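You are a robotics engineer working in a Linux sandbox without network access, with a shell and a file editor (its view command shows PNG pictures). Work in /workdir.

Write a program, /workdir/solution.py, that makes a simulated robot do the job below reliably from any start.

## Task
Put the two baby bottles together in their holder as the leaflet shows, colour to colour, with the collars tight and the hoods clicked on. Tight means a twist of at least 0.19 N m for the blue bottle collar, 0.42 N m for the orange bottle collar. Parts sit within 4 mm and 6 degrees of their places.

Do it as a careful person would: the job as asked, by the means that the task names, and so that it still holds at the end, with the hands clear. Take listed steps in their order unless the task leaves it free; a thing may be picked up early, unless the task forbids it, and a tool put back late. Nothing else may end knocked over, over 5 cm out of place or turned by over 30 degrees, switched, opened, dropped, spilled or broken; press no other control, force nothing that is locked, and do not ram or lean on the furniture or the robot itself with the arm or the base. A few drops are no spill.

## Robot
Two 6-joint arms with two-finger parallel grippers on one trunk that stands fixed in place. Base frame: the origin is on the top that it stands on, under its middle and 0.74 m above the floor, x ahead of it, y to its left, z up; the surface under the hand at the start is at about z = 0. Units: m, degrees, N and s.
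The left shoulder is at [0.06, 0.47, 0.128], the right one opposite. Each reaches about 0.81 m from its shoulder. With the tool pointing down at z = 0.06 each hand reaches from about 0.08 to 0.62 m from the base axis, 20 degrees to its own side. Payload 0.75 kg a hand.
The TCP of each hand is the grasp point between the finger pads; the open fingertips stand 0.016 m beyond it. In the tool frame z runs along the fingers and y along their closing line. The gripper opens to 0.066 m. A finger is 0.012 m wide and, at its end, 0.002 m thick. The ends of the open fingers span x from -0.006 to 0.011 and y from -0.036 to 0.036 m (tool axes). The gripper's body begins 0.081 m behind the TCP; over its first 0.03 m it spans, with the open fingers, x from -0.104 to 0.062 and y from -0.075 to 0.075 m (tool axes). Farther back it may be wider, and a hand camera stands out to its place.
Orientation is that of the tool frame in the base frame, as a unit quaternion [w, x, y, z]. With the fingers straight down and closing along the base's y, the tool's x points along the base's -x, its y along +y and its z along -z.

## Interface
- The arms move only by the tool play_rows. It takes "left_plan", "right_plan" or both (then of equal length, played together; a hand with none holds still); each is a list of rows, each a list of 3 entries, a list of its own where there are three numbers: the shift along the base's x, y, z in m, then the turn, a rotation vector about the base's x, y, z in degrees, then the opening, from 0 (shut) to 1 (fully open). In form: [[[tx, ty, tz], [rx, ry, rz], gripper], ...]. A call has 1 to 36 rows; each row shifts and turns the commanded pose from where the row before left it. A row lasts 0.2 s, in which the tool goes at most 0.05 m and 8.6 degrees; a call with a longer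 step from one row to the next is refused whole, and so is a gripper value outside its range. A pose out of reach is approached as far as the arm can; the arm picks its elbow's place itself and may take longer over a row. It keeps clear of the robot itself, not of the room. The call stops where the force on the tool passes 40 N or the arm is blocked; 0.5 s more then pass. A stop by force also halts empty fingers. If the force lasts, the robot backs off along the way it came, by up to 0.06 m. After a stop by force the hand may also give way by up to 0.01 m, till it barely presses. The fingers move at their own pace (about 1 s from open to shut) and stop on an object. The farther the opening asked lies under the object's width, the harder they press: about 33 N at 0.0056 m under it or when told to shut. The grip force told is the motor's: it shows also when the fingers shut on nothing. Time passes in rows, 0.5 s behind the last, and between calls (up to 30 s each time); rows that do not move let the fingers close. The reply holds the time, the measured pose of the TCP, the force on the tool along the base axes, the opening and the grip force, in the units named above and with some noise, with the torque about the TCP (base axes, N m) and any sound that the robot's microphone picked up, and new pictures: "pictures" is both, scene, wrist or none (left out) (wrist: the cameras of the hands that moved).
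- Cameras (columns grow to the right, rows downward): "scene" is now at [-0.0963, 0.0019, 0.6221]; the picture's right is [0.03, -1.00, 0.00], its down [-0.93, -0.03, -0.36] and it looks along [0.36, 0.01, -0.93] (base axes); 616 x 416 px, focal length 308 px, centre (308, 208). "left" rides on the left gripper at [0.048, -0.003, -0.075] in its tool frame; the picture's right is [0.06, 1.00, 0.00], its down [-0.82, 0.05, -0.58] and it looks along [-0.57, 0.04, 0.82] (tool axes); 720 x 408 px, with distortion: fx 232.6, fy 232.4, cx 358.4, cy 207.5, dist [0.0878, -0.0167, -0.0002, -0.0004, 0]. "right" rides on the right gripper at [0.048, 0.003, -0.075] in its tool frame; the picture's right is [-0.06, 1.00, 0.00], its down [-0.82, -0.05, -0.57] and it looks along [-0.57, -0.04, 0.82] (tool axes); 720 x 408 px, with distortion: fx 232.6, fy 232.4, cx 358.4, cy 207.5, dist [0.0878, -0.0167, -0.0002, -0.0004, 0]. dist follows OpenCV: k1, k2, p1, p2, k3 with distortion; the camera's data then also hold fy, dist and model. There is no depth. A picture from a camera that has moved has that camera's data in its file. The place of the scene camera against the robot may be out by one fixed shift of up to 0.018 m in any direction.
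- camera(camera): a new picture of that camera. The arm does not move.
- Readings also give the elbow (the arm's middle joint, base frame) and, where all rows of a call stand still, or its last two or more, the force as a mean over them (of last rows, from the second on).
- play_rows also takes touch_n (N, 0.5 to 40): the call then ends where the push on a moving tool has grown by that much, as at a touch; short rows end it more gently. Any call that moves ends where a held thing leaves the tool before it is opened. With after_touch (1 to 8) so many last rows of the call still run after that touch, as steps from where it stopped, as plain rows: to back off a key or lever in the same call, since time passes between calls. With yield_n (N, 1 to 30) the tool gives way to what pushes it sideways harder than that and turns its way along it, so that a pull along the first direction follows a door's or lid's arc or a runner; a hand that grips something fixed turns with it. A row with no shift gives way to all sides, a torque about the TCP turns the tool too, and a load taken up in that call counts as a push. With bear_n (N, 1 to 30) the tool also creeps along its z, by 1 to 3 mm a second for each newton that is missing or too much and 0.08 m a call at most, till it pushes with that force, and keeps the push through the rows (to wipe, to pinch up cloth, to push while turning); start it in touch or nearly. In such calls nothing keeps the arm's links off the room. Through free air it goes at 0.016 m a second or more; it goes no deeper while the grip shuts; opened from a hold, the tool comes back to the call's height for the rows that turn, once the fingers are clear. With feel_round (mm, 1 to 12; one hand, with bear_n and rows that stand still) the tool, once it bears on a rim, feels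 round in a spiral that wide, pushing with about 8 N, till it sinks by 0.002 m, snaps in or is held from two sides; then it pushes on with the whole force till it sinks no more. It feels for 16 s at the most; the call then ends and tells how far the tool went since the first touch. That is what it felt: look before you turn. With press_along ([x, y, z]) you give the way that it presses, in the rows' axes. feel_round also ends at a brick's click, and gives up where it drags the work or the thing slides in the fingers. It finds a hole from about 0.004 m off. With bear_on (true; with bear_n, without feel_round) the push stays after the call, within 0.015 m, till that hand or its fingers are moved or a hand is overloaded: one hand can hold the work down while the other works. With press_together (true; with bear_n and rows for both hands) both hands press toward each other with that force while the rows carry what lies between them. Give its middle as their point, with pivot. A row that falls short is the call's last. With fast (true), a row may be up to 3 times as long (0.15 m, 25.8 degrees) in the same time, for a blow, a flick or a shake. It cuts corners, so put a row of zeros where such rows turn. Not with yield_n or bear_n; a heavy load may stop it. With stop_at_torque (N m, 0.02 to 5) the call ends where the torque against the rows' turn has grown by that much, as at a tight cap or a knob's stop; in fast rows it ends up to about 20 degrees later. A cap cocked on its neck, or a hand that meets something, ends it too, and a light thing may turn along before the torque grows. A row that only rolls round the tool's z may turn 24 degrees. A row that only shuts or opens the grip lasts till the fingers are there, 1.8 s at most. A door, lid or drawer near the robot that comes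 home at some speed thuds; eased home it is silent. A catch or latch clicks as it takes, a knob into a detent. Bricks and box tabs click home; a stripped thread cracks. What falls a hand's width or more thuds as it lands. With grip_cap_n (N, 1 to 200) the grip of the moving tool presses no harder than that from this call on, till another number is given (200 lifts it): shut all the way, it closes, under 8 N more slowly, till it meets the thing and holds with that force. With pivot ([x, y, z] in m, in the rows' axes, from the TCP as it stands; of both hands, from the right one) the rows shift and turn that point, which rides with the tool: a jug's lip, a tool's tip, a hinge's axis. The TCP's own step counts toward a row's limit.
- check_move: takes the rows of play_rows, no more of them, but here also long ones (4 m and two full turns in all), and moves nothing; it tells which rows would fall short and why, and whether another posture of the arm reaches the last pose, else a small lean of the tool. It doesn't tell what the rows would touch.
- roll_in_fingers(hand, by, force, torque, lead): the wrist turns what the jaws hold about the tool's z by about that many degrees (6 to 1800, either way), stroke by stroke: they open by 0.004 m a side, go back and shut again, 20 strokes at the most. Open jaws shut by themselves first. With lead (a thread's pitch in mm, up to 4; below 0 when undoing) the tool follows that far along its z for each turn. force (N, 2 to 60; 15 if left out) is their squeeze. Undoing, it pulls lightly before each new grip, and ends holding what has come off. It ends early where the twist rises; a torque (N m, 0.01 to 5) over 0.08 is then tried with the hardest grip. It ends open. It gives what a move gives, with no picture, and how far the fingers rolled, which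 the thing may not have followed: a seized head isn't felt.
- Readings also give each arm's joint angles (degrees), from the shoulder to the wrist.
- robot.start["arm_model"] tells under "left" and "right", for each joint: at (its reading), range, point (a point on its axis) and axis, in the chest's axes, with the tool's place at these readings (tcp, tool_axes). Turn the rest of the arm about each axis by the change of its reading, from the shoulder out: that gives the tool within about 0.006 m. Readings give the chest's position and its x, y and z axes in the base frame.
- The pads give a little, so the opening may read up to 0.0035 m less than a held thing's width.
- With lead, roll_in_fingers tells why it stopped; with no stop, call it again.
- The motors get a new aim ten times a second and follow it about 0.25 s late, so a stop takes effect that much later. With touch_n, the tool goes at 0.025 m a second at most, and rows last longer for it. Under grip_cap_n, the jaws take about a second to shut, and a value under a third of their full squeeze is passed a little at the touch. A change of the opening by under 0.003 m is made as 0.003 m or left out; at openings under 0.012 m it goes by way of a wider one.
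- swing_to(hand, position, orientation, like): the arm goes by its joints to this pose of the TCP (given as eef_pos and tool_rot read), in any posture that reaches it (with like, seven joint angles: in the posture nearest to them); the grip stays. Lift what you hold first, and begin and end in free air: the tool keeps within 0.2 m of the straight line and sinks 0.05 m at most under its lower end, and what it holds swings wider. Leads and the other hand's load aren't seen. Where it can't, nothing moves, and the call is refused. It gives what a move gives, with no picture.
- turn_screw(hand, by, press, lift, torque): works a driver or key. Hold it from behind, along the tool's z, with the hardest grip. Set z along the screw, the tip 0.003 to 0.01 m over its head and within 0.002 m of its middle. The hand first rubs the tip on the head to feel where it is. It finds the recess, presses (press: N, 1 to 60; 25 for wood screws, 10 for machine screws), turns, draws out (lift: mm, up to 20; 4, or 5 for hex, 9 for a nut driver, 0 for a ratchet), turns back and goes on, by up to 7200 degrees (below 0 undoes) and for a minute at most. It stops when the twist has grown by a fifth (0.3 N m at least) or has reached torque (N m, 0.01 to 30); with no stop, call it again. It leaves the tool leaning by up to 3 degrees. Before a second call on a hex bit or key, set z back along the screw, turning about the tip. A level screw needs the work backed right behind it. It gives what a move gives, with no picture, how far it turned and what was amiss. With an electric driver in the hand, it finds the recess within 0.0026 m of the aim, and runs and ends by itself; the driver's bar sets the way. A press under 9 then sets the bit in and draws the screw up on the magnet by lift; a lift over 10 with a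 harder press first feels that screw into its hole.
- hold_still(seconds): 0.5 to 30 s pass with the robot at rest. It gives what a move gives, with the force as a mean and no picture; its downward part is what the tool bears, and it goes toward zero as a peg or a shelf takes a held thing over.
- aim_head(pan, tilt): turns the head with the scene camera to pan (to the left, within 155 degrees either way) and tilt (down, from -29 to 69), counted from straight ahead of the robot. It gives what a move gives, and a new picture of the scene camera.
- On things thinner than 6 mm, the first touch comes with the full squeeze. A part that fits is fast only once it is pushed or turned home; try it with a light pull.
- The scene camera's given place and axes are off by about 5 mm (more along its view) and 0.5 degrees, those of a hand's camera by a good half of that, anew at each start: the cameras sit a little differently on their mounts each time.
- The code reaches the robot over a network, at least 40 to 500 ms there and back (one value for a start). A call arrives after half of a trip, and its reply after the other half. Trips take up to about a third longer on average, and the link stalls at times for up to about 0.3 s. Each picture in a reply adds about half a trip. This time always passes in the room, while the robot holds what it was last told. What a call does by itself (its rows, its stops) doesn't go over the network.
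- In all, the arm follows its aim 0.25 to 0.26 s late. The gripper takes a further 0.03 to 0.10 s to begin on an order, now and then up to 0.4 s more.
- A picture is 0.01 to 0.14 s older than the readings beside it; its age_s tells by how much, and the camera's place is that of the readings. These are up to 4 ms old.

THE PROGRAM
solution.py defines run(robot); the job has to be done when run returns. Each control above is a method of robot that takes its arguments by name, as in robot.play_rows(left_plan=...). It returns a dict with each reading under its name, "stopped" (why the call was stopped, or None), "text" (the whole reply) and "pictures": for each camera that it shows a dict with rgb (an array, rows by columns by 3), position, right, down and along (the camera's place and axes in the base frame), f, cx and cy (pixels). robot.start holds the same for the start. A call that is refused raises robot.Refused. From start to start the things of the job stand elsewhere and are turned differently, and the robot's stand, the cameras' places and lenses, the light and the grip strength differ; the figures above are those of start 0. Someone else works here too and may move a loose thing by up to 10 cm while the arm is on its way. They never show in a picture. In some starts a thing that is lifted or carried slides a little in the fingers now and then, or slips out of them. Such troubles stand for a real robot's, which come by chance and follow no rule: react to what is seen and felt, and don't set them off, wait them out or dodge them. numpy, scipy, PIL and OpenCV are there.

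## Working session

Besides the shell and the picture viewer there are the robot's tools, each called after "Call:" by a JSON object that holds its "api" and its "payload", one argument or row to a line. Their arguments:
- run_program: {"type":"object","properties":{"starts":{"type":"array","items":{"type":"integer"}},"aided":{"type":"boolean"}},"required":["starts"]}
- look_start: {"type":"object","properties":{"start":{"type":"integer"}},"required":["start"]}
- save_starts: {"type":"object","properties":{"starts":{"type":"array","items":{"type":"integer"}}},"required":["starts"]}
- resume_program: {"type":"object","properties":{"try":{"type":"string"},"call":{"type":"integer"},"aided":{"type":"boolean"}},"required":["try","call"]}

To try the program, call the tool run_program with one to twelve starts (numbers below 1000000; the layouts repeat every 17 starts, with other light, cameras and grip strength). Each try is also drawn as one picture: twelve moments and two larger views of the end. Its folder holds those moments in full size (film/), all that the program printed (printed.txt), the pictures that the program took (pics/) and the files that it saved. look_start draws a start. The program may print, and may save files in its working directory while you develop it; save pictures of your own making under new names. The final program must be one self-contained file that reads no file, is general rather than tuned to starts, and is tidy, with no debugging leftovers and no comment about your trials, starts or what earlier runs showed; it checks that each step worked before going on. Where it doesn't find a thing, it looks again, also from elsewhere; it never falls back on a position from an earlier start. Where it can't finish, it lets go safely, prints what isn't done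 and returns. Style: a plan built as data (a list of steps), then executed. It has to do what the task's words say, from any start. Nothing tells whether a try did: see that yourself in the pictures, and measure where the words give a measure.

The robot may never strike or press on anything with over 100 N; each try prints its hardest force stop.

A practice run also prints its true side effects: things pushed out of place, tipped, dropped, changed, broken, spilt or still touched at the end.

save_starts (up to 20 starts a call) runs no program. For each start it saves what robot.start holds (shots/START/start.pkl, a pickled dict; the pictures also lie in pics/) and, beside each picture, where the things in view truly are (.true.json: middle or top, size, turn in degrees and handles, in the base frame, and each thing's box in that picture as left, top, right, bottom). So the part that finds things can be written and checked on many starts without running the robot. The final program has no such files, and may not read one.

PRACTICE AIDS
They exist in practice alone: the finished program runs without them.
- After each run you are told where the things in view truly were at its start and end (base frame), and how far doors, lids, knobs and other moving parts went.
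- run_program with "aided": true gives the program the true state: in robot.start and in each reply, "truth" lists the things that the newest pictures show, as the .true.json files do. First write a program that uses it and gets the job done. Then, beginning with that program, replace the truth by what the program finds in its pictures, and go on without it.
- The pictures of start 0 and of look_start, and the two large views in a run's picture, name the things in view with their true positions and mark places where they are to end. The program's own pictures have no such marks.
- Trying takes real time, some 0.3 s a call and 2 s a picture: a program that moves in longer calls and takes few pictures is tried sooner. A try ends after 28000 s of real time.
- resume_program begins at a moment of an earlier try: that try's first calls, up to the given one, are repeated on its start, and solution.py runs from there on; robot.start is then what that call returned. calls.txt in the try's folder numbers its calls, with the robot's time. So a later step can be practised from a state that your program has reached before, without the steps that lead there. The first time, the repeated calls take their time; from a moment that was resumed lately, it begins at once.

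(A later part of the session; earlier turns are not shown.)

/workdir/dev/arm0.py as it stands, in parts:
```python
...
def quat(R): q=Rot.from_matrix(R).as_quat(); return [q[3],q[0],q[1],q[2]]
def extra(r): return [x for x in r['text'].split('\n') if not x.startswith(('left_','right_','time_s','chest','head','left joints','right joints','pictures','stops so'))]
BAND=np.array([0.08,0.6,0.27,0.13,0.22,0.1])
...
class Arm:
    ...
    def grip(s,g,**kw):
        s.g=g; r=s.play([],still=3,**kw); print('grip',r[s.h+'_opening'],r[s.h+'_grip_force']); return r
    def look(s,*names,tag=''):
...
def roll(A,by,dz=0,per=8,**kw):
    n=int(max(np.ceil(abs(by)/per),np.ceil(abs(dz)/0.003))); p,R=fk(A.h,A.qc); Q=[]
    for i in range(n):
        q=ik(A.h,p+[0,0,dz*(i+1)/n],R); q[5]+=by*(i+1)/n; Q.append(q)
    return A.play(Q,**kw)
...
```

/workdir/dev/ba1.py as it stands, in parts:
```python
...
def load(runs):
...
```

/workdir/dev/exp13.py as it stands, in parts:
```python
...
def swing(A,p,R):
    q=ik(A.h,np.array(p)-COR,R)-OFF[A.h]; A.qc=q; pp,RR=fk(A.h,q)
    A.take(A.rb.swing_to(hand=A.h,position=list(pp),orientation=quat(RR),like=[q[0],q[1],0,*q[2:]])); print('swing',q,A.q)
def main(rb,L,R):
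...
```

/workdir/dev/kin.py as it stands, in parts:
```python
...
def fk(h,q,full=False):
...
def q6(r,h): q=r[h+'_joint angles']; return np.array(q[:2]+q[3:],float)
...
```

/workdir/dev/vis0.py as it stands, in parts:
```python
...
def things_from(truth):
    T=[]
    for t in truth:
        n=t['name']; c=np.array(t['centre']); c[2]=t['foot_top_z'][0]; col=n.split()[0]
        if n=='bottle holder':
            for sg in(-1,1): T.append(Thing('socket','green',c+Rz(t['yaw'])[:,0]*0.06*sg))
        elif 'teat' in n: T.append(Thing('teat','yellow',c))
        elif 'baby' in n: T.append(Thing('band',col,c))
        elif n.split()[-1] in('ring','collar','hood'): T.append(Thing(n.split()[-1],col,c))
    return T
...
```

```bash
mkdir -p /workdir/src && cd /workdir && cat > src/a_geometry.py <<'EOF'
"""Puts two baby bottles together in their holder.

The outlines of known shapes are fitted to the pictures. One Kalman filter holds
the poses of all things together with the errors of the joints and the camera
mounts, so every picture also calibrates the arm that took it. PLAN, at the end,
lists the steps. Units: metres, radians and newtons; shapes are given in mm.
"""
import itertools
from dataclasses import dataclass

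import cv2
import numpy as np
from scipy.linalg import block_diag
from scipy.spatial.transform import Rotation

MM = 0.001
DEG = np.pi / 180
X, Y, Z = np.eye(3)
inv, norm = np.linalg.inv, np.linalg.norm


class Trouble(Exception):
    """A step did not work out."""


# ---------------------------------------------------------------- geometry

def turn(vector):
    return cv2.Rodrigues(np.asarray(vector, float))[0]


def turn_vector(rotation):
    return Rotation.from_matrix(rotation).as_rotvec()


def frame(position=(0, 0, 0), rotation=np.eye(3)):
    pose = np.eye(4)
    pose[:3, :3], pose[:3, 3] = rotation, position
    return pose


def apply(pose, points):
    return np.asarray(points) @ pose[:3, :3].T + pose[:3, 3]


def shifted(pose, shift):
    return frame(shift) @ pose


def unit(vectors):
    return vectors / (norm(vectors, axis=-1, keepdims=True) + 1e-20)


def heading(vector):
    return np.arctan2(vector[1], vector[0])


def wrap(angle, period=2 * np.pi):
    return (angle + period / 2) % period - period / 2


def tilt(pose):
    return np.arccos(np.clip(pose[2, 2], -1, 1))


def ramp(value, zero, one):
    return np.clip((value - zero) / (one - zero), 0, 1)


def spread(x, y, z, about_x, about_y, about_z):
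    """Standard deviations of a pose, from mm and degrees."""
    return np.array([x * MM, y * MM, z * MM, about_x * DEG, about_y * DEG, about_z * DEG])


EOF
cat > src/b_shapes.py <<'EOF'
# ---------------------------------------------------------------- shapes

NOTHING, PLAIN, CLEAR, DARK, WHITE, GREEN, TEAL, BLUE, ORANGE, AMBER = range(10)


def turned(profile, paint, x=0, sides=40):
    """Rings of a solid of revolution; the (r, z) profile runs anticlockwise."""
    r, z = np.array(profile, float).T[:, :, None]
    angle = np.arange(sides) * 2 * np.pi / sides
    rings = np.stack([x + r * np.cos(angle), r * np.sin(angle), z + 0 * angle], -1)
    return rings, paint


def bar(sections, paint):
    """Rings of a solid through four-cornered sections, closed at both ends."""
    sections = np.array(sections, float)
    first, last = [np.tile(end.mean(0), (1, 4, 1)) for end in sections[[0, -1]]]
    return np.concatenate([first, sections, last]), paint


def strap(sections, half_width, paint, way=1):
    """A bar of even width in y; each section is (outer x, outer z, inner x, inner z)."""
    w = half_width
    corners = [[(a, -w, b), (c, -w, d), (c, w, d), (a, w, b)] for a, b, c, d in sections]
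    return bar(np.array(corners) * (way, way, 1), paint)


class Shape:
    """Closed, painted surfaces of four-sided faces."""

    def __init__(self, *solids):
        points, faces, across, paints = [], [], [], []
        for rings, paint in solids:
            at = sum(map(len, points)) + np.arange(rings[..., 0].size).reshape(rings.shape[:2])
            beside, above = np.roll(at, -1, 1), np.roll(at, -1, 0)
            points.append(rings.reshape(-1, 3) * MM)
            faces.append(np.stack([at, beside, np.roll(above, -1, 1), above], -1).reshape(-1, 4))
            across.append(np.stack([np.roll(at, 1, 0), beside, above, np.roll(at, 1, 1)], -1).reshape(-1, 4))
            paints.append(np.broadcast_to(np.reshape(paint, (-1, 1)), at.shape).ravel())
        self.points, self.faces, self.across, self.paints = map(np.concatenate, (points, faces, across, paints))
        corners = self.points[self.faces]
        self.normals = unit(np.cross(corners[:, 2] - corners[:, 0], corners[:, 3] - corners[:, 1]))
        self.colour = self.paints.max()
        self.coloured = self.points[np.unique(self.faces[self.paints == self.colour])]
        self.middle = (self.points.min(0) + self.points.max(0)) / 2
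        self.radius = norm(self.points - self.middle, axis=1).max()


EOF
cat > dev/shapes_par.py <<'EOF'
import json,os
PAR=dict(bR=27,bz0=69,bz1=86,bz2=91,
 cR=25.1,cz1=10.3,cr1=21.2,cz2=16.5,cr2=15.3,cz3=14.5,cr3=20,cz0=0,
 tp=15,tz0=4.5,tR=18.8,tz1=6,tr1=15,tr2=14.8,tr3=13.1,tz3=21.5,tr4=5.9,tz4=26,tr5=5.3,tr6=5.4,tz6=37.5,tr7=3.5,tz7=40.6,
 hR=24.7,hr1=24.8,hz1=22.8,hr2=20.6,hr3=17.5,hz3=43.5,
 sr=28.5,sR=31.6,sz=30,sx=60,px=115,py=42.5,pz=6,
 rr=20.3,rR=26,rz0=45,rz1=50,rw=9,a1=47,c1=45,a2=57,b2=37,c2=53,a3=57,b3=9,c3=53,a4=51,c4=47.5,
 fx0=6,fx1=-6,ft=2,fz=16,gx0=12,gx1=-12,gt=20,fy=0,gy=0)
if os.path.exists('/workdir/dev/par.json'): PAR.update(json.load(open('/workdir/dev/par.json')))
def make_shapes(P):
    globals().update({'_'+k:v for k,v in P.items()})
    S={}
    for n,c in(('blue',BLUE),('orange',ORANGE)):
        S[n+' bottle']=Shape(turned([(0,0),(_bR,0),(_bR,_bz0),(_bR,_bz1),(_bR,_bz2),(19,99),(19,115),(0,115)],[PLAIN,CLEAR,c,PLAIN,PLAIN,PLAIN,PLAIN,PLAIN]))
        S[n+' collar']=Shape(turned([(_cr3,_cz0),(_cR,_cz0),(_cR,_cz1),(_cr1,_cz1),(_cr1,_cz2),(_cr2,_cz2),(_cr2,_cz3),(_cr3,_cz3)],[c]*6+[PLAIN]*2))
        S[n+' hood']=Shape(turned([(0,0),(_hR,0),(_hr1,_hz1),(_hr2,36),(_hr3,_hz3),(0,_hz3)],c))
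    S['teat']=Shape(turned([(0,0),(_tp,0),(_tp,_tz0),(_tR,_tz0),(_tR,_tz1),(_tr1,_tz1),(_tr2,12),(_tr3,_tz3),(_tr4,_tz4),(_tr5,30),(_tr6,_tz6),(_tr7,_tz7),(0,_tz7)],AMBER))
    S['holder']=Shape(strap([(-_px,_pz,-_px,0),(_px,_pz,_px,0)],_py,WHITE),*[turned([(_sr,_pz),(_sR,_pz),(_sR,_sz),(_sr,_sz)],GREEN,x) for x in(-_sx,_sx)])
    H=[(24,_rz1,24,_rz0),(_a1,_rz1,_c1,_rz0),(_a2,_b2,_c2,_b2-1.5),(_a3,_b3,_c3,_b3+1),(_a4,0,_c4,2)]
    S['ring']=Shape(turned([(_rr,_rz0),(_rR,_rz0),(_rR,_rz1),(_rr,_rz1)],ORANGE),*[strap(H,_rw,ORANGE,w) for w in(1,-1)])
    S['mug']=Shape(turned([(0,0),(40,0),(40,96),(0,96)],[TEAL,TEAL,PLAIN,PLAIN]))
    S['leaflet']=Shape(strap([(0,2,2,0),(191,265,193,263)],210,WHITE))
    for s in(1,-1):
        S['finger',s]=Shape(bar([[(a,s*y,z),(a,s*(y+t),z),(b,s*(y+t),z),(b,s*y,z)][::s] for a,b,y,t,z in((_gx0,_gx1,_gy,_gt,-20),(_fx0,_fx1,_fy,_ft,_fz))],DARK))
    return S
SHAPES=make_shapes(PAR)
EOF
cat > src/c_belief.py <<'EOF'
# ---------------------------------------------------------------- estimated poses

class Belief:
    """Mean and covariance of everything that is estimated."""

    def __init__(self):
        self.mean, self.cov = np.zeros(0), np.zeros((0, 0))

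    def add(self, sigma):
        self.mean = np.r_[self.mean, np.zeros(len(sigma))]
        self.cov = block_diag(self.cov, np.diag(np.square(sigma)))
        return slice(len(self.mean) - len(sigma), len(self.mean))

    def fade(self, at, keep, sigma):
        """Keeps that share of an estimate and adds independent uncertainty."""
        keep = np.broadcast_to(keep, len(sigma))
        self.mean[at] *= keep
        self.cov[at] *= keep[:, None]
        self.cov[:, at] *= keep
        self.cov[at, at] += np.diag(np.square(sigma))


class Body:
    """A rigid thing with an uncertain pose on its parent; no parent means the table."""

    def __init__(self, belief, name, shape=None):
        self.belief, self.name, self.shape = belief, name, shape
        self.at = belief.add(np.zeros(6))
        self.parent, self.base = None, frame()
        self.known = False

    def attach(self, parent, local, sigma):
        self.parent, self.base, self.known = parent, local, True
        self.belief.fade(self.at, 0, sigma)

    def loosen(self, sigma):
        self.belief.fade(self.at, 1, sigma)

    def local(self):
        error = self.belief.mean[self.at]
        return frame(self.base[:3, 3] + error[:3], turn(error[3:]) @ self.base[:3, :3])

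    def pose(self):
        return self.parent.pose() @ self.local() if self.parent else self.local()

    def place(self):
        return self.pose()[:3, 3]

    def twists(self):
        """How the body moves (velocity at the origin, spin) with each estimated number."""
        if self.parent:
            outer, twists = self.parent.pose(), self.parent.twists()
        else:
            outer, twists = frame(), np.zeros((6, len(self.belief.mean)))
        axes, origin = outer[:3, :3], apply(outer, self.local()[:3, 3])
        twists[:, self.at] = np.block([[axes, np.cross(origin, axes.T).T], [np.zeros((3, 3)), axes]])
        return twists


EOF
cat > src/d_vision.py <<'EOF'
# ---------------------------------------------------------------- vision

def sample(image, pixels):
    pixels = pixels.astype(np.float32)
    return cv2.remap(image, pixels[..., 0], pixels[..., 1], cv2.INTER_LINEAR)


class Picture:
    """A white-balanced picture with its lens, and how much each pixel is like each paint."""

    def __init__(self, data, camera, blinds):
        self.camera, self.blinds = camera, blinds
        self.focal = np.array([data['f'], data.get('fy', data['f'])])
        self.centre = np.array([data['cx'], data['cy']]) - 0.5
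        self.distortion = np.array(data.get('dist', np.zeros(5)), float)
        rgb = np.asarray(data['rgb'], np.float32)
        self.size = np.array(rgb.shape[1::-1])
        some = rgb[::4, ::4].reshape(-1, 3)
        grey = some[(some.mean(1) > 70) & (np.ptp(some, axis=1) < 0.25 * some.max(1))]
        grey = grey if len(grey) else np.full((1, 3), 128, np.float32)
        rgb = rgb / np.median(grey / grey.mean(1, keepdims=True), 0)
        self.channels = cv2.cvtColor(rgb, cv2.COLOR_RGB2YCrCb) * np.float32([1, 2, 2])
        hue, sat, value = cv2.split(cv2.cvtColor(cv2.GaussianBlur(rgb, (0, 0), 0.7), cv2.COLOR_RGB2HSV))
        table = float(np.percentile(grey.mean(1), 35))
        tinted = ramp(sat * value, 6, 14)
        warm = ramp(abs(hue - 32), 27, 20) * tinted
        yellow = ramp(hue - 16 * sat, 19, 24)
        self.like = {
            DARK: ramp(value, 0.8 * table, 0.65 * table),
            WHITE: ramp(value, 1.12 * table, 1.3 * table) * ramp(sat, 0.25, 0.17),
            GREEN: ramp(abs(hue - 122), 45, 30) * ramp(sat, 0.08, 0.18) * tinted,
            TEAL: ramp(abs(hue - 178), 22, 14) * ramp(sat, 0.3, 0.5) * tinted,
            BLUE: ramp(abs(hue - 216), 26, 18) * ramp(sat, 0.17, 0.36) * tinted,
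            ORANGE: warm * (1 - yellow) * ramp(sat, 0.3, 0.55),
            AMBER: warm * yellow * ramp(sat, 0.17, 0.32),
        }

    def project(self, points):
        flat = points[..., :2] / np.maximum(points[..., 2:], 1e-4)
        r2 = np.minimum((flat ** 2).sum(-1, keepdims=True), 4.5)
        k1, k2, p1, p2 = self.distortion[:4]
        bent = flat * (1 + k1 * r2 + k2 * r2 ** 2 + 2 * flat @ [[p2], [p1]]) + r2 * [p2, p1]
        return bent * self.focal + self.centre

    def rays(self, pixels):
        flat = ((np.asarray(pixels, float) - self.centre) / self.focal).reshape(-1, 1, 2)
        flat = cv2.undistortPoints(flat, np.eye(3), self.distortion).reshape(-1, 2)
        return unit(np.c_[flat, np.ones(len(flat))])

    def contains(self, pixels, margin=0):
        return ((pixels >= margin) & (pixels <= self.size - 1 - margin)).all(-1)

    def find_edges(self, pixels, normals, paints, reach):
        """How far out along each normal the paint ends; nan where no edge shows."""
        steps = np.arange(-reach - 3, reach + 3.1, 0.5)
        lines = pixels[:, None] + normals[:, None] * steps[:, None]
        values = sample(self.channels, lines)
        at, rows = np.arange(6, len(steps) - 6), np.arange(len(pixels))
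        contrast = unit(values[:, at - 5] - values[:, at + 5])
        contrast[paints == WHITE], contrast[paints == DARK] = X, -X
        strength = ((values[:, at - 2] - values[:, at + 2]) * contrast).sum(2)
        for paint in set(paints) & set(self.like):
            like = sample(self.like[paint], lines[paints == paint])
            beyond = like[:, at + 6] if paint > WHITE else 0
            strength[paints == paint] *= ramp(np.maximum(like[:, at - 3], like[:, at - 5]) - beyond, 0.1, 0.5)
        best = (strength * np.exp(-0.5 * (steps[at] / reach) ** 2)).argmax(1)
        across = values[rows[:, None], at[best, None] + np.arange(-4, 5)]
        fall = np.maximum(-np.diff((across * contrast[rows, best, None]).sum(2)), 0) ** 2
        offset = steps[at[best]] + fall @ np.arange(-1.75, 2, 0.5) / (fall.sum(1) + 1e-6)
        return np.where((strength[rows, best] > 9) & (best > 0) & (best < len(at) - 1), offset, np.nan)


class Sight:
    """A body as a camera would see it at the present estimate."""

    def __init__(self, body, to_camera):
        self.shape = shape = body.shape
        self.pose = to_camera @ body.pose()
        self.middle = apply(self.pose, shape.middle)
        corners, normals = apply(self.pose, shape.points)[shape.faces], shape.normals @ self.pose[:3, :3].T
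        levels = (normals * corners[:, 0]).sum(1)
        self.front = levels < -1e-9
        self.facing = -levels / norm(corners.mean(1), axis=1)
        corners, self.normals, self.levels = corners[self.front], normals[self.front], levels[self.front]
        self.walls = np.cross(np.roll(corners, -1, 1), corners).transpose(1, 2, 0).astype(np.float32)

    def cast(self, rays):
        """Distance and paint of the first face that each ray meets."""
        depth, paint = np.full(len(rays), np.inf), np.full(len(rays), NOTHING)
        near = np.flatnonzero(norm(np.cross(rays, self.middle), axis=1) < self.shape.radius)
        ray, face = np.nonzero((rays[near].astype(np.float32) @ self.walls >= 0).all(0))
        distance = self.levels[face] / np.minimum((rays[near[ray]] * self.normals[face]).sum(1), -1e-12)
        order = np.argsort(-distance)
        depth[near[ray[order]]] = distance[order]
        paint[near[ray[order]]] = self.shape.paints[self.front][face[order]]
        return depth, paint


class View:
    """What a picture should show, and its comparison with what it does show."""

    def __init__(self, picture, bodies):
        self.picture = picture
        self.to_camera = inv(picture.camera.pose())
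        self.sights = {body: Sight(body, self.to_camera) for body in bodies}

    def cast_others(self, body, rays):
        depth, paint = np.full(len(rays), np.inf), np.full(len(rays), NOTHING)
        for other, sight in self.sights.items():
            if other is not body:
                distance, met = sight.cast(rays)
                depth, paint = np.minimum(depth, distance), np.where(distance < depth, met, paint)
        centres, radii = apply(self.to_camera, self.picture.blinds[:, :3]), self.picture.blinds[:, 3]
        along = rays @ centres.T
        met = (along > 0) & ((centres ** 2).sum(1) - along ** 2 < radii ** 2)
        distance = np.where(met, along, np.inf).min(1, initial=np.inf)
        return np.minimum(depth, distance), np.where(distance < depth, PLAIN, paint)

    def match(self, body, doubt):
        """Slides the body's coloured patch over the picture, within a covariance in pixels.

        Gives the best overlap, its shift and the patch's middle on the body, or None
        where too little of the body is in view.
        """
        picture, colour, sight = self.picture, body.shape.colour, Sight(body, self.to_camera)
        points = apply(sight.pose, body.shape.coloured)
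        pixels = picture.project(points[unit(points)[:, 2] > 0.4])
        if not picture.contains(pixels).any():
            return None
        low, high = np.maximum(pixels.min(0), 0), np.minimum(pixels.max(0), picture.size)
        step = max(1.0, np.sqrt(np.prod(high - low)) / 60)

        def grid(border):
            counts = np.ceil((high - low) / step).astype(int)
            return low + step * np.stack(np.meshgrid(*[np.arange(-border, n + border + 1) for n in counts]), -1)

        window = grid(5)
        rays = picture.rays(window)
        (depth, paint), (other_depth, other_paint) = sight.cast(rays), self.cast_others(body, rays)
        inside = picture.contains(window).ravel()
        own = (paint == colour) & (depth < other_depth) & inside
        around = (paint != colour) & (other_paint != colour) & inside
        if own.sum() * step ** 2 < 20 or own.sum() < 0.15 * (paint == colour).sum():
            return None
        border = int(min(3.5 * np.sqrt(np.diag(doubt).max()), 70) / step) + 1
        like = sample(picture.like[colour], grid(5 + border))
        hit, stray = [cv2.matchTemplate(like, mask.reshape(window.shape[:2]).astype(np.float32), cv2.TM_CCORR)
                      for mask in (own, around)]
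        overlap = (hit / (own.sum() + stray)).ravel()
        shifts = step * np.stack(np.meshgrid(*[np.arange(-border, border + 1)] * 2), -1).reshape(-1, 2)
        best = np.argmax(overlap - 0.01 * (shifts @ inv(doubt) * shifts).sum(1))
        return overlap[best], shifts[best], apply(inv(sight.pose), (rays[own] * depth[own, None]).mean(0))

    def outline(self, body):
        """Points on the body where a paint should visibly end, their outward normals and paints."""
        picture, sight, shape = self.picture, self.sights[body], body.shape
        paints, beyond = shape.paints[:, None], shape.paints[shape.across]
        ends = ~sight.front[shape.across] | (beyond < paints) & (paints > CLEAR)
        ends &= (beyond != CLEAR) | (paints == CLEAR) | (sight.facing[:, None] > 0.4)
        face, side = np.nonzero(ends & sight.front[:, None] & (paints > PLAIN))
        first, second = shape.faces[face, side], shape.faces[face, (side + 1) % 4]
        start, end = shape.points[first], shape.points[second]
        span = norm(unit(apply(sight.pose, end)) - unit(apply(sight.pose, start)), axis=1) * picture.focal[0]
        marks = np.arange(1, span.sum(), 2.5)
        edge = np.searchsorted(np.cumsum(span), marks)
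        share = (1 - (np.cumsum(span)[edge] - marks) / span[edge])[:, None]
        points, paints = start[edge] + share * (end - start)[edge], shape.paints[face[edge]]
        seen = apply(sight.pose, points)
        pixels = picture.project(seen)
        along = unit(picture.project(apply(sight.pose, points + 0.01 * (end - start)[edge])) - pixels)
        normals = along[:, ::-1] * [-1, 1]
        keep = np.flatnonzero(picture.contains(pixels, 6) & (unit(seen)[:, 2] > 0.5))
        for offset in (0.4, 3, -1):
            if len(keep):
                rays = picture.rays(pixels[keep] + offset * normals[keep])
                (depth, paint), (other_depth, other_paint) = sight.cast(rays), self.cast_others(body, rays)
                same = np.where(depth < other_depth, paint, other_paint) == paints[keep]
                if offset > 0:
                    slack = np.where(paint == PLAIN, 12 * MM, 4 * MM)
                    keep = keep[~same & (np.minimum(depth + slack, other_depth + MM) > norm(seen[keep], axis=1))]
                else:
                    keep = keep[same & (depth < other_depth)]
        self.last = first[edge[keep]], second[edge[keep]], share[keep]  # DEV
        return points[keep], normals[keep], paints[keep]


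def pixel_rates(picture, body, points):
    """Where points on a body show, and how their pixels move with a twist of the body."""
    camera, places = picture.camera.pose(), apply(body.pose(), points)
    seen = apply(inv(camera), places)
    pixels = picture.project(seen)
    rates = np.stack([picture.project(seen + 1e-6 * axis) - pixels for axis in camera[:3, :3]], -1) / 1e-6
    return pixels, np.concatenate([rates, np.cross(places[..., None, :], rates)], -1)


def fit_patches(belief, picture, bodies):
    """Rough fit by coloured patches; moves the mean only. Gives each visible body's overlap."""
    cov, overlaps, view = belief.cov, {}, View(picture, bodies)
    coloured = [body for body in bodies if body.shape.colour > WHITE]
    for body in sorted(coloured, key=lambda b: norm(view.sights[b].middle) / b.shape.radius):
        twists = body.twists() - picture.camera.twists()
        rates = pixel_rates(picture, body, body.shape.coloured.mean(0))[1] @ twists
        match = view.match(body, rates @ cov @ rates.T + 4 * np.eye(2))
        if match:
            overlaps[body], shift, middle = match
            if overlaps[body] > 0.4:
                rates = pixel_rates(picture, body, middle)[1] @ twists
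                gain = cov @ rates.T @ inv(rates @ cov @ rates.T + (1.5 + 0.1 * norm(shift)) ** 2 * np.eye(2))
                belief.mean = belief.mean + gain @ shift
                cov, view = cov - gain @ rates @ cov, View(picture, bodies)
    return overlaps


def edge_terms(picture, body, outline, reach):
    """Normal equations for a twist of the body from its edges, and the share of them that fit."""
    points, normals, paints = outline
    pixels, rates = pixel_rates(picture, body, points)
    offsets = picture.find_edges(pixels, normals, paints, reach)
    found, offsets = np.isfinite(offsets), np.nan_to_num(offsets)
    distance = norm(apply(body.pose(), points) - picture.camera.place(), axis=1)
    sigma = np.hypot(0.45, 0.15 * MM * picture.focal[0] / distance)
    weights = found / (1 + (offsets / (sigma * reach / 2)) ** 2) ** 2 / sigma ** 2
    weights *= np.where(paints == CLEAR, 0.3, 1) * min(0.5, 25 / len(points))
    rows = np.c_[np.einsum('ni,nij->nj', normals, rates), offsets, sigma]
    sums = rows.T @ (rows * weights[:, None])
    sums -= np.outer(sums[7], sums[7]) / (sums[7, 7] + 2)  # all edges may lie a little in or out
    return sums[:6, :6], sums[:6, 6], (found & (abs(offsets) < 2.5 * sigma))[paints > CLEAR].mean()


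def observe(belief, picture, bodies, also=()):
    """Updates the belief by a picture. Gives, for each body in view, how well it fits (0 to 1)."""
    prior = belief.mean.copy()
    overlaps = fit_patches(belief, picture, bodies)
    fits = dict.fromkeys(overlaps, 0.0)
    used = [body for body in overlaps if overlaps[body] > 0.2] + list(also)
    for reaches in ((7, 5), (4, 3), (3, 2, 2)):
        view = View(picture, bodies)
        outlines = {body: view.outline(body) for body in used}
        for body in used:
            if (outlines[body][2] > CLEAR).sum() < 8:
                del outlines[body]
                fits.pop(body, None)
        for reach in reaches:
            information, pull = np.zeros_like(belief.cov), np.zeros_like(prior)
            for body, outline in outlines.items():
                matrix, vector, fits[body] = edge_terms(picture, body, outline, reach)
                if reach > 2 or fits[body] > 0.35:
                    twists = body.twists() - picture.camera.twists()
                    information += twists.T @ matrix @ twists
                    pull += twists.T @ vector
            cov = np.linalg.solve(np.eye(len(prior)) + belief.cov @ information, belief.cov)
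            belief.mean = prior + cov @ (pull + information @ (belief.mean - prior))
    belief.cov = (cov + cov.T) / 2
    picture.overlaps = overlaps  # DEV
    return fits


EOF
cat > dev/vt.py <<'EOF'
# vision test helpers
import pickle,glob,json,time,sys
for f in sorted(glob.glob('/workdir/src/[a-d]_*.py')): exec(compile(open(f).read(),f,'exec'))
exec(open('/workdir/dev/shapes_par.py').read())
sys.path.insert(0,'/workdir/dev'); import kin
np.set_printoptions(precision=2,suppress=True,linewidth=220)
def key(n):
    k=n.split()[-1]
    return k if k in('teat','holder','ring','mug','leaflet') else n.split()[0]+' '+k
def true_pose(t):
    k=key(t['name']); c=np.array(t['centre'],float); c[2]=(sum(t['foot_top_z'])+c[2])/3-{'teat':.0205,'holder':.015,'ring':.025,'mug':.048,'leaflet':.1325,'bottle':.0575,'collar':.0085,'hood':.022}[k.split()[-1]]
    if abs(c[2])<0.001: c[2]=0
    a=t['yaw']*DEG
    if k=='leaflet': a=wrap(a+np.pi/2,np.pi); c-=turn(a*Z)@[0.0965,0,0]
    return frame(c,turn(a*Z))
def given(d):
    u,_,v=np.linalg.svd(np.array([d['right'],d['down'],d['along']],float).T); return frame(d['position'],u@v)
def draw(pic,rgb,bodies,sc=2,fits={}):
    im=cv2.resize(np.ascontiguousarray(rgb),None,fx=sc,fy=sc,interpolation=cv2.INTER_CUBIC); v=View(pic,bodies)
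    for b in bodies:
        p,n,c=v.outline(b)
        if not len(p): continue
        px=pixel_rates(pic,b,p)[0]; o=pic.find_edges(px,n,c,2)
        for u,k in zip(px,o): cv2.circle(im,tuple(np.round(((u+.5)*sc-.5)*16).astype(int)),10,(0,255,255) if abs(k)<1.2 else (255,0,255),-1,cv2.LINE_AA,4)
        if b in fits: cv2.putText(im,'%.2f/%.2f'%(fits[b],getattr(pic,'overlaps',{}).get(b,0)),tuple((px.max(0)*sc).astype(int)),0,0.4,(255,255,0),1,cv2.LINE_AA)
    return im
def mont(ims,cols=2,out='/workdir/tmp/m.png'):
    h=max(i.shape[0] for i in ims);w=max(i.shape[1] for i in ims); M=np.zeros((h*((len(ims)+cols-1)//cols),w*min(cols,len(ims)),3),np.uint8)
    for k,i in enumerate(ims): M[k//cols*h:k//cols*h+i.shape[0],k%cols*w:k%cols*w+i.shape[1]]=i
    cv2.imwrite(out,M[...,::-1])
OFF={'right':np.array([-1.07,0.03,-0.07,1.91,1.33,-1.14]),'left':np.array([-1.07,-0.25,0.08,2.76,1.53,1.28])}
def setup(r,h,truth,off=True):
    B=Belief(); tool=Body(B,'tool'); p,R=kin.fk(h,kin.q6(r,h)); d=r['pictures'][h]
    cam=Body(B,'cam'); cam.attach(tool,inv(frame(p,R))@given(d),spread(2,2,2,.25,.25,.25))
    tool.attach(None,frame(*kin.fk(h,kin.q6(r,h)+OFF[h]*off)),spread(2,2,2,.6,.6,.6) if off else spread(10,10,10,3,3,3))
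    bodies=[]
    for t in truth:
        if t['tilt']>1: return None
        b=Body(B,key(t['name']),SHAPES[key(t['name'])]); T=true_pose(t); up=T[2,3]>0
        b.attach(None,T,spread(.35,.35,.3*up,.5*up,.5*up,.3) if b.name!='mug' else spread(15,15,0,0,0,0)); bodies.append(b)
    F=[]
    for s in(1,-1):
        b=Body(B,('finger',s),SHAPES['finger',s]); b.attach(tool,frame(s*Y*r[h+'_opening']/2),spread(0,.1,0,0,0,0)); F.append(b)
    return B,Picture(d,cam,np.zeros((0,4))),bodies+F,F
EOF
cat > dev/t1.py <<'EOF'
exec(open('/workdir/dev/vt.py').read())
ims=[]
for a in sys.argv[1:]:
    n,i=a.split(':'); l=pickle.load(open(f'runs/{n}_start0/log.pkl','rb'))[int(i)]; r=l[4]; h=l[1]
    B,pic,bodies,F=setup(r,h,r['truth']); t=time.time(); fits=observe(B,pic,bodies,F); print(a,round(time.time()-t,2),{b.name:round(float(v),2) for b,v in fits.items()},B.mean[:12]/np.tile(spread(1,1,1,1,1,1),2))
    ims.append(draw(pic,r['pictures'][h]['rgb'],bodies,fits=fits)[:,280:1160])
mont(ims)
EOF
python3 dev/t1.py 008:14 008:24 009:8 009:87
```

```text
008:14 0.22 {'holder': 0.82, 'blue bottle': 0.98, 'orange bottle': 1.0, 'ring': 0.89, 'orange hood': 0.0, 'teat': 0.0, 'blue collar': 0.63, ('finger', 1): 0.03, ('finger', -1): 0.11} [ 0.42  2.24 -0.57  0.46  0.03  0.21  2.19  0.62  0.59 -0.01  0.13 -0.05]
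008:24 0.24 {'holder': 0.71, 'blue bottle': 0.97, 'orange bottle': 1.0, 'ring': 0.88, 'orange hood': 0.42, 'blue collar': 0.77, ('finger', 1): 0.03, ('finger', -1): 0.05} [ 0.27  1.9  -0.91  0.39 -0.08  0.21  1.86  0.44  0.92 -0.03  0.12 -0.04]
009:8 0.1 {'ring': 0.96, 'blue collar': 0.0, ('finger', 1): 0.41, ('finger', -1): 0.04} [ 1.23 -0.04 -2.01 -0.12 -0.01 -0.16 -2.05 -0.91  1.43  0.01  0.01  0.06]
009:87 0.29 {'holder': 0.76, 'blue bottle': 0.95, 'ring': 0.98, 'orange bottle': 0.95, 'teat': 0.89, 'orange hood': 0.53, 'blue collar': 1.0, ('finger', 1): 0.01, ('finger', -1): 0.0} [ 0.29  1.9  -0.7   0.46 -0.21  0.15  1.87  0.45  0.71 -0.05  0.12 -0.03]
```

View /workdir/tmp/m.png

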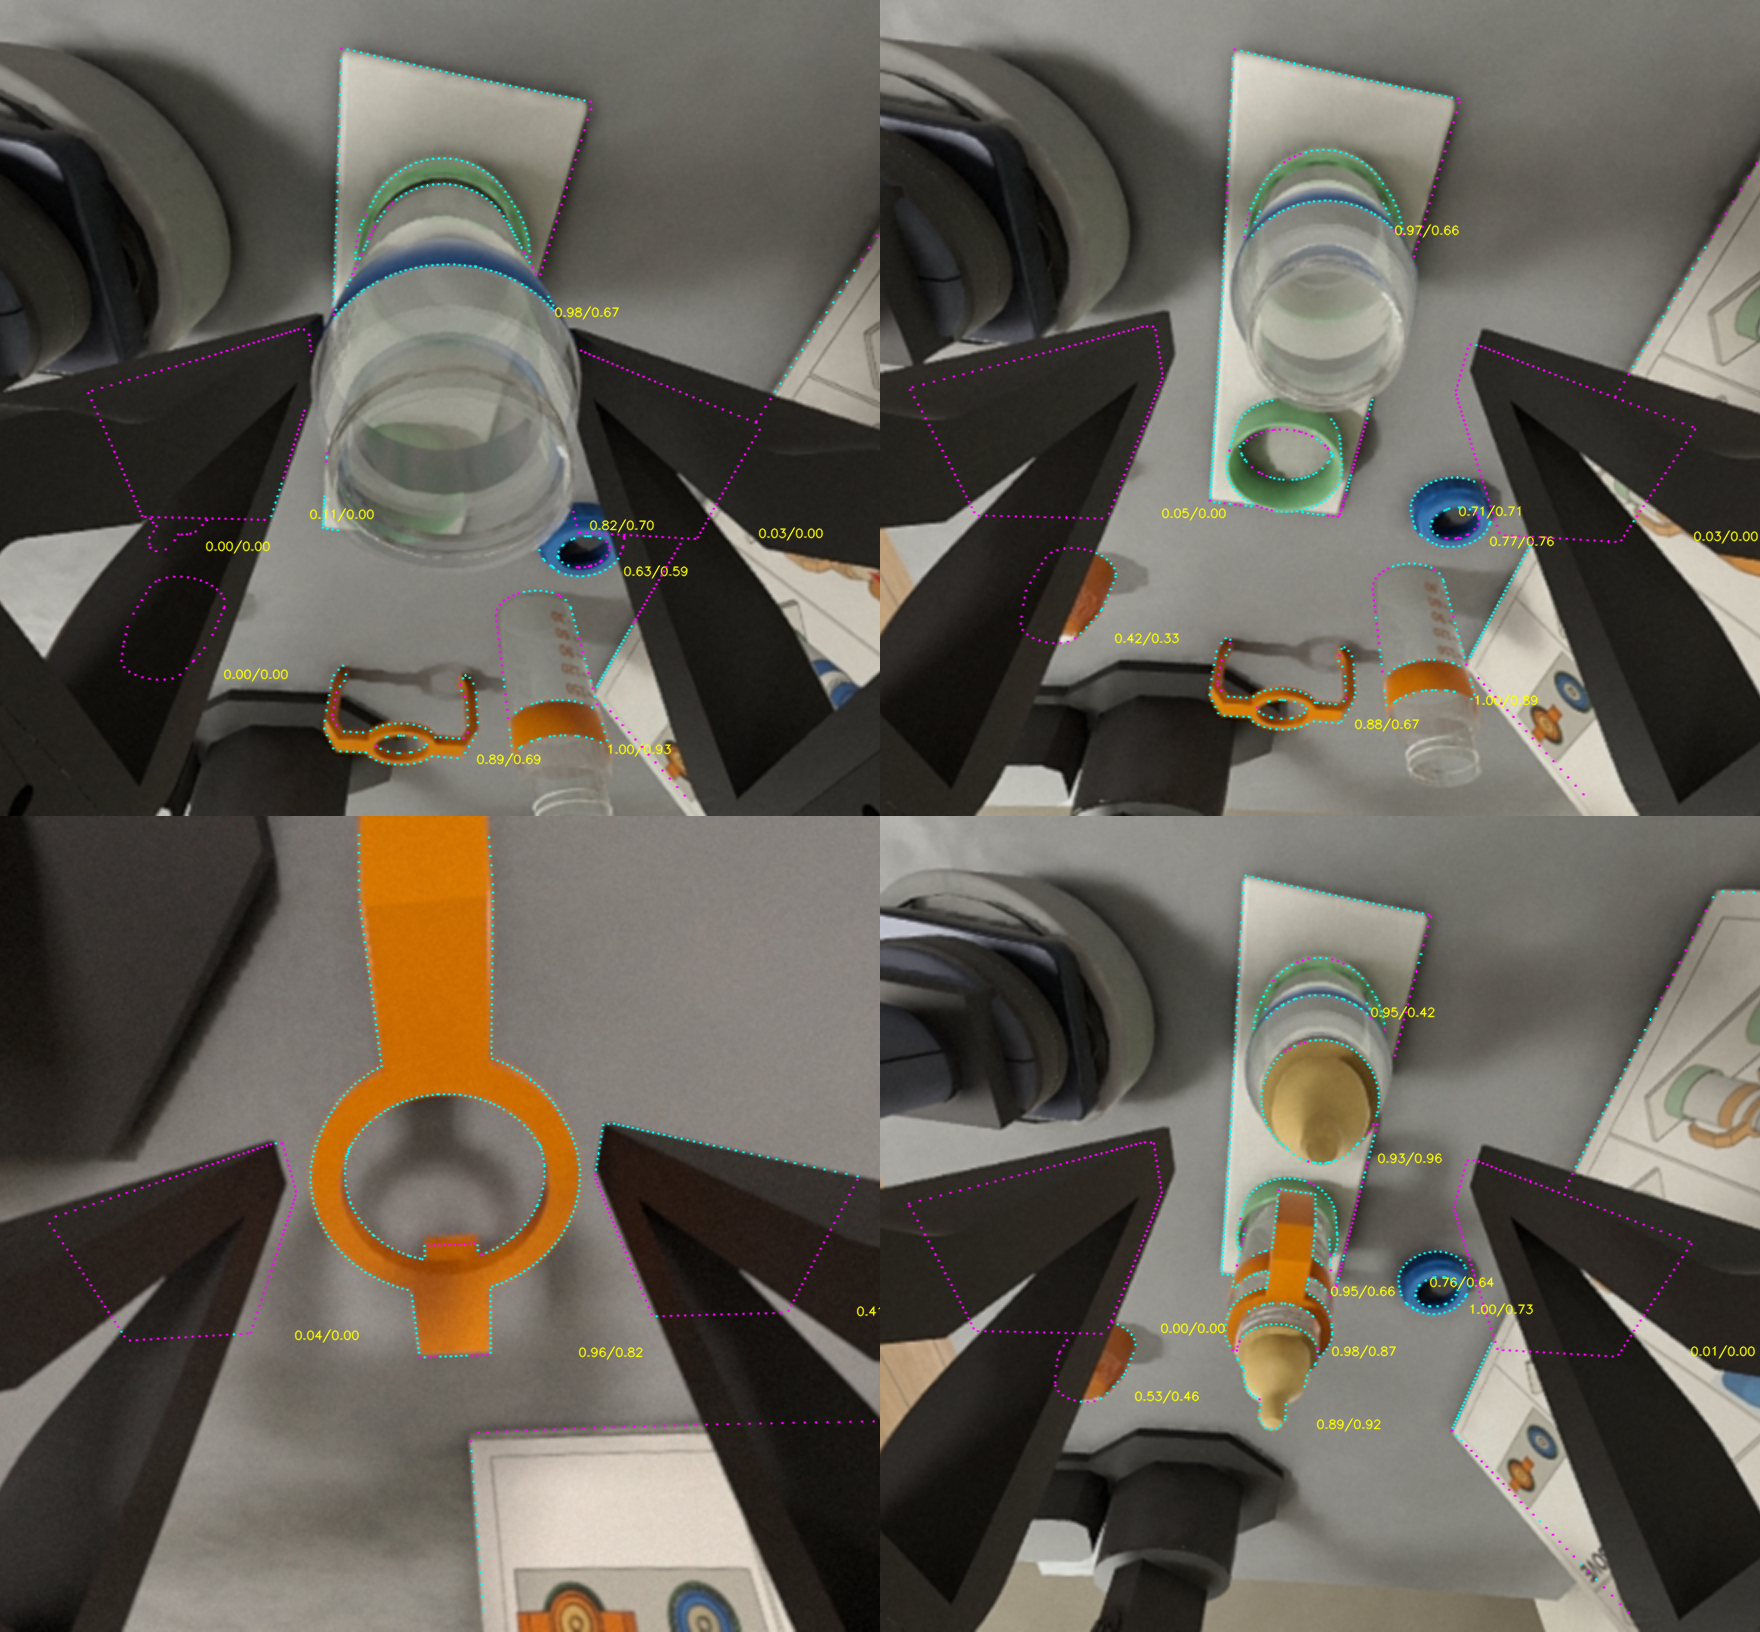

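```bash
cd /workdir && python3 - <<'EOF'
import re
s=open('src/d_vision.py').read()
s=s.replace("(beyond < paints) & (paints > CLEAR)","(beyond < paints) & (paints > WHITE)")
s=s.replace("    for reaches in ((7, 5), (4, 3), (3, 2, 2)):","    for reaches in [(24, 16, 10)] * bool(also) + [(7, 5), (4, 3), (3, 2, 2)]:")
open('src/d_vision.py','w').write(s)
s=open('src/b_shapes.py').read()
s=s.replace("np.broadcast_to(np.reshape(paint, (-1, 1)), at.shape).ravel()","np.broadcast_to(paint, at.T.shape).T.ravel()")
open('src/b_shapes.py','w').write(s)
s=open('dev/shapes_par.py').read()
s=s.replace("_py,WHITE)","_py,[[PLAIN],[PLAIN],[PLAIN],[WHITE]])")
s=s.replace("in((_gx0,_gx1,_gy,_gt,-20),(_fx0,_fx1,_fy,_ft,_fz))],DARK))","in((22,_gx1+(_gx1-_fx1)*55/41,0,42,-80),(_gx0+5,_gx1+(_gx1-_fx1)*25/41,0,_gt+13,-50),(_gx0,_gx1,_gy,_gt,-25),(_fx0,_fx1,_fy,_ft,_fz))],[PLAIN,PLAIN,PLAIN,DARK,DARK,PLAIN]))").replace("gx0=12,gx1=-12,gt=20","gx0=13,gx1=-13,gt=22.5")
open('dev/shapes_par.py','w').write(s)
EOF
cat > dev/ba3.py <<'EOF'
exec(open('/workdir/dev/vt.py').read())
from multiprocessing import Pool
D=[]
for s in range(1,37):
    r=pickle.load(open(f'shots/{s}/start.pkl','rb')); D+=[(f's{s}',r,h,[]) for h in('left','right')]
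for n in ('003','004','005','006','008','009','010','017'):
    try: L=pickle.load(open(f'runs/{n}_start0/log.pkl','rb'))
    except Exception as e: continue
    for i,l in enumerate(L):
        r,h=l[4],l[1]
        if h in r.get('pictures',{}) and 'truth' in r and all(t['tilt']<=1 for t in r['truth']) and (r[h+'_opening']>0.047): r['pictures']={h:r['pictures'][h]}; D.append((f'{n}:{i}',r,h,r['truth']))
names=list(PAR); K=len(names); MOUNT=np.zeros(12)
if os.path.exists('tmp/mount.npy'): MOUNT=np.load('tmp/mount.npy')
U=spread(1,1,1,1,1,1)
def one(j):
    tag,r,h,truth=D[j]; B,pic,bodies,F=setup(r,h,truth); cam=pic.camera; o=6*(h=='right')
    if truth:
        cam.attach(cam.parent,cam.base,spread(.02,.02,.02,.002,.002,.002)); B.mean[cam.at]=MOUNT[o:o+6]*U
    P0=B.cov.copy(); x0=B.mean.copy()
    if truth: fits=observe(B,pic,bodies); fits.update({f:1 for f in F if r[h+'_opening']>0.06 or 1})
    else: fits=observe(B,pic,F,F)
    N=len(x0); H=np.zeros((N+K+12+1,)*2); v=View(pic,bodies); E=[]
    for b in fits:
        if fits[b]<0.3 or b.name=='mug': continue
        p,n,c=v.outline(b)
        if len(p)<8: continue
        a0,a1,sh=v.last; px,ra=pixel_rates(pic,b,p); reach=REACH if b in F else 3; off=pic.find_edges(px,n,c,reach); ok=np.isfinite(off); off=np.nan_to_num(off)
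        g=np.einsum('ni,nij->nj',n,ra); Jx=g@(b.twists()-cam.twists()); gl=g[:,:3]@b.pose()[:3,:3]; d=DS[b.name]
        Js=((d[:,a0]*(1-sh)+d[:,a1]*sh)*gl).sum(2).T; Jm=np.zeros((len(p),12))
        if truth: Jm[:,o:o+6]=Jx[:,cam.at]*U
        A=np.c_[Jx,Js,Jm,off+Jx@(B.mean-x0)]; w=ok/(1+(off/(0.4*reach))**2)**2/0.25*min(.5,40/len(p)); H+=A.T@(A*w[:,None]); E.append((str(b.name),fits[b],np.median(abs(off[ok])) if ok.any() else 9))
    C=np.linalg.solve(np.eye(N)+P0@H[:N,:N],P0)
    return H[N:,N:]-H[N:,:N]@C@H[:N,N:],E,B.mean[cam.at]/U
PAR0=dict(PAR)
for it in range(int(sys.argv[1])):
    REACH=12 if it<2 and not os.path.exists('tmp/mount.npy') else 3
    DS={}; SS=[make_shapes({**PAR,k:PAR[k]+1e-3}) for k in names]; SHAPES=make_shapes(PAR)
    for n in SHAPES: DS[n]=np.array([(S[n].points-SHAPES[n].points)/1e-3 for S in SS])
    with Pool(2) as p: R=p.map(one,range(len(D)))
    H=sum(r[0] for r in R); sd=np.r_[[0.02 if k in('fz','sx','cz0') else .3 if k in('fy','gy') else 1. for k in names],np.tile([3,3,3,.3,.3,.3],2)]
    cur=np.r_[[PAR[k]-PAR0[k] for k in names],MOUNT]; Hh=H[:-1,:-1]+np.diag(1/sd**2); d=np.linalg.solve(Hh,H[:-1,-1]-cur/sd**2)
    for k,x in zip(names,d): PAR[k]+=x
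    MOUNT+=d[K:]; E=[e for r in R for e in r[1]]; print(it,len(D),np.mean([e[1] for e in E]),np.median([e[2] for e in E]),MOUNT,flush=True)
s=np.sqrt(np.diag(inv(Hh))); print(' '.join(f'{k}={PAR[k]:.2f}({x:.2f})' for k,x in zip(names,s)))
for n in sorted({e[0] for e in E}): print(n,np.percentile([e[1:] for e in E if e[0]==n],[10,50,90],axis=0).T.ravel())
M=np.array([r[2] for r in R[:72]]); print(M[::2].mean(0),M[1::2].mean(0),M.std(0),abs(M).max(0))
json.dump(PAR,open('dev/par.json','w')); np.save('tmp/mount.npy',MOUNT)
EOF
export OMP_NUM_THREADS=1 OPENBLAS_NUM_THREADS=1; time python3 dev/ba3.py 6
```

```text
0 173 0.8487390134451309 0.44210430643568255 [ 1.83 -1.27 -1.32  0.2   0.17  0.17 -1.07  2.26  3.2   1.26  0.45  0.27]
1 173 0.9224805430142757 0.2997363111444714 [ 2.   -2.29 -2.29 -0.12  0.2  -0.01 -0.45  0.87  3.31  0.76 -0.19 -0.09]
2 173 0.9236290606821194 0.23406290989186154 [ 1.91 -2.35 -1.94 -0.14  0.25 -0.04 -0.45  0.34  3.74  0.53 -0.25 -0.22]
3 173 0.9234106421685856 0.2206405525369936 [ 1.89 -2.4  -1.88 -0.15  0.26 -0.06 -0.44  0.25  3.8   0.49 -0.27 -0.24]
4 173 0.9243958875050191 0.21975775219828608 [ 1.88 -2.41 -1.87 -0.15  0.27 -0.06 -0.44  0.22  3.81  0.48 -0.28 -0.25]
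5 173 0.9265158885601616 0.2231118553296511 [ 1.88 -2.41 -1.87 -0.15  0.27 -0.06 -0.45  0.22  3.81  0.47 -0.28 -0.25]
bR=26.89(0.02) bz0=69.89(0.06) bz1=86.31(0.06) bz2=91.00(1.00) cR=25.10(0.02) cz1=10.81(0.09) cr1=21.05(0.06) cz2=16.91(0.07) cr2=15.35(0.03) cz3=13.51(0.11) cr3=20.00(1.00) cz0=0.02(0.02) tp=13.59(0.19) tz0=5.10(0.11) tR=19.05(0.03) tz1=6.73(0.14) tr1=14.89(0.99) tr2=15.71(0.09) tr3=12.97(0.06) tz3=23.00(0.14) tr4=7.53(0.76) tz4=27.83(0.68) tr5=5.03(0.15) tr6=5.79(0.04) tz6=37.44(0.14) tr7=4.01(0.07) tz7=41.11(0.12) hR=24.63(0.04) hr1=24.70(0.03) hz1=25.23(0.16) hr2=20.53(0.05) hr3=18.40(0.07) hz3=41.97(0.10) sr=28.55(0.03) sR=31.73(0.02) sz=28.62(0.08) sx=59.98(0.02) px=114.63(0.05) py=42.14(0.03) pz=5.04(0.09) rr=20.37(0.03) rR=25.88(0.03) rz0=44.10(0.10) rz1=49.88(0.09) rw=8.72(0.02) a1=45.91(0.14) c1=43.18(0.36) a2=57.01(0.09) b2=37.38(0.21) c2=50.19(0.18) a3=56.53(0.13) b3=8.68(0.36) c3=50.28(0.18) a4=51.36(0.26) c4=45.23(0.11) fx0=8.41(0.16) fx1=-1.49(0.17) ft=1.91(0.06) fz=16.01(0.02) gx0=16.68(0.18) gx1=-14.97(0.23) gt=16.41(0.30) fy=0.06(0.05) gy=3.49(0.09)
('finger', -1) [0.99 1.   1.   0.09 0.32 1.1 ]
('finger', 1) [0.97 1.   1.   0.09 0.3  1.09]
blue bottle [0.92 0.97 1.   0.11 0.21 0.36]
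blue collar [0.57 0.88 1.   0.1  0.16 0.29]
blue hood [0.82 1.   1.   0.12 0.18 0.47]
holder [0.75 0.83 0.9  0.21 0.31 0.37]
orange bottle [0.87 0.96 1.   0.11 0.21 0.38]
orange collar [0.52 0.71 0.95 0.12 0.19 0.31]
orange hood [0.71 0.82 1.   0.09 0.15 0.45]
ring [0.88 0.97 1.   0.12 0.21 0.33]
teat [0.78 0.94 1.   0.14 0.23 0.45]
[ 0.36 -0.05 -0.82 -0.03  0.01  0.02] [ 0.52  0.15  0.07  0.03  0.03 -0.01] [2.36 1.65 2.66 0.1  0.11 0.11] [6.29 3.69 6.21 0.26 0.27 0.25]
real	1m24.397s
user	2m27.027s
sys	0m4.745s
```

```bash
cd /workdir && export OMP_NUM_THREADS=1 OPENBLAS_NUM_THREADS=1; python3 dev/t1.py 008:32 008:34 008:52 009:8 009:10 009:37 009:39 009:49 010:12 010:14 008:6 008:8 009:65 009:67 | sed 's/{.*(.finger., 1)/ /'; python3 dev/t1.py 010:12 010:26 017:29 009:78
```

```text
008:32 0.26  : 1.0, ('finger', -1): 0.95} [ 2.3  -0.47  0.79  0.22 -0.13 -0.37 -0.81  0.31  3.51  0.31 -0.14 -0.28]
008:34 0.21  : 1.0, ('finger', -1): 0.94} [ 2.75 -0.44  0.5   0.22 -0.2  -0.22 -0.74  0.23  3.22  0.2  -0.14 -0.15]
008:52 0.32  : 1.0, ('finger', -1): 1.0} [ 1.72 -1.35 -0.47  0.23  0.06 -0.26 -0.75 -0.07  2.74  0.24 -0.08 -0.2 ]
009:8 0.11  : 1.0, ('finger', -1): 1.0} [ 2.84 -0.93 -1.01  0.01 -0.32 -0.36 -0.2   0.17  3.46  0.29 -0.24 -0.21]
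009:10 0.1  : 1.0, ('finger', -1): 0.99} [ 3.16 -0.63 -0.78 -0.33 -0.33 -0.28  0.03 -0.04  3.76  0.29 -0.13 -0.14]
009:37 0.19  : 0.92, ('finger', -1): 1.0} [ 2.33 -3.13  0.32 -0.06  0.04 -0.23 -0.43  0.34  3.17  0.32 -0.14 -0.24]
009:39 0.17  : 0.75, ('finger', -1): 0.98} [ 2.49 -3.02 -0.3  -0.14 -0.05 -0.06  0.03  0.    2.28  0.15 -0.1  -0.08]
009:49 0.33  : 0.97, ('finger', -1): 0.92} [ 1.89 -0.81 -1.11  0.36 -0.09 -0.12 -0.11  0.31  2.44  0.14 -0.03 -0.08]
010:12 0.11  : 0.98, ('finger', -1): 0.88} [ 1.42  0.39 -0.16  0.1   0.05  0.01 -0.37 -0.    3.2   0.35 -0.19 -0.28]
010:14 0.11  : 0.94, ('finger', -1): 0.86} [ 1.7  -0.24 -0.23  0.14  0.02  0.01 -0.37  0.19  2.97  0.23 -0.07 -0.19]
008:6 0.24  : 1.0, ('finger', -1): 1.0} [ 4.15  2.58 -0.81  0.5  -0.22  0.17  2.18 -2.29 -1.16 -0.08  0.23  0.06]
008:8 0.23  : 1.0, ('finger', -1): 1.0} [ 3.86  3.04 -1.14  0.55 -0.32  0.17  1.6  -2.15 -1.32 -0.1   0.21  0.06]
009:65 0.18  : 1.0, ('finger', -1): 1.0} [ 5.04  3.73 -1.47  0.4  -0.24  0.26  2.07 -2.33 -1.29 -0.08  0.14  0.1 ]
009:67 0.15  : 0.97, ('finger', -1): 0.95, 'holder': 0.8} [ 4.84  4.11  0.02  0.51 -0.24  0.27  1.43 -2.28  0.11 -0.06  0.16  0.05]
010:12 0.11 {'blue collar': 0.86, ('finger', 1): 0.98, ('finger', -1): 0.88} [ 1.42  0.39 -0.16  0.1   0.05  0.01 -0.37 -0.    3.2   0.35 -0.19 -0.28]
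010:26 0.4 {'holder': 0.9, 'blue bottle': 0.0, 'ring': 0.91, 'orange bottle': 0.97, 'blue collar': 0.81, 'teat': 0.93, 'blue hood': 0.74, 'orange hood': 0.74, 'orange collar': 0.74, ('finger', 1): 0.96, ('finger', -1): 1.0} [ 0.6  -1.7   0.41  0.15  0.41 -0.1  -0.77 -0.06  3.02  0.2  -0.05 -0.15]
017:29 0.29 {'holder': 0.82, 'blue hood': 0.46, 'blue bottle': 0.82, 'blue collar': 0.76, 'teat': 0.95, ('finger', 1): 1.0, ('finger', -1): 1.0} [ 2.35  2.67 -1.44  0.19 -0.41  0.32  1.95 -2.52 -1.17 -0.1   0.18  0.05]
009:78 0.29 {'holder': 0.86, 'blue bottle': 1.0, 'ring': 1.0, 'orange bottle': 1.0, 'teat': 0.94, ('finger', 1): 0.97, ('finger', -1): 0.95} [ 2.68  2.95 -0.63  0.35 -0.61  0.34  1.2  -2.38  0.29 -0.12  0.2   0.03]
```

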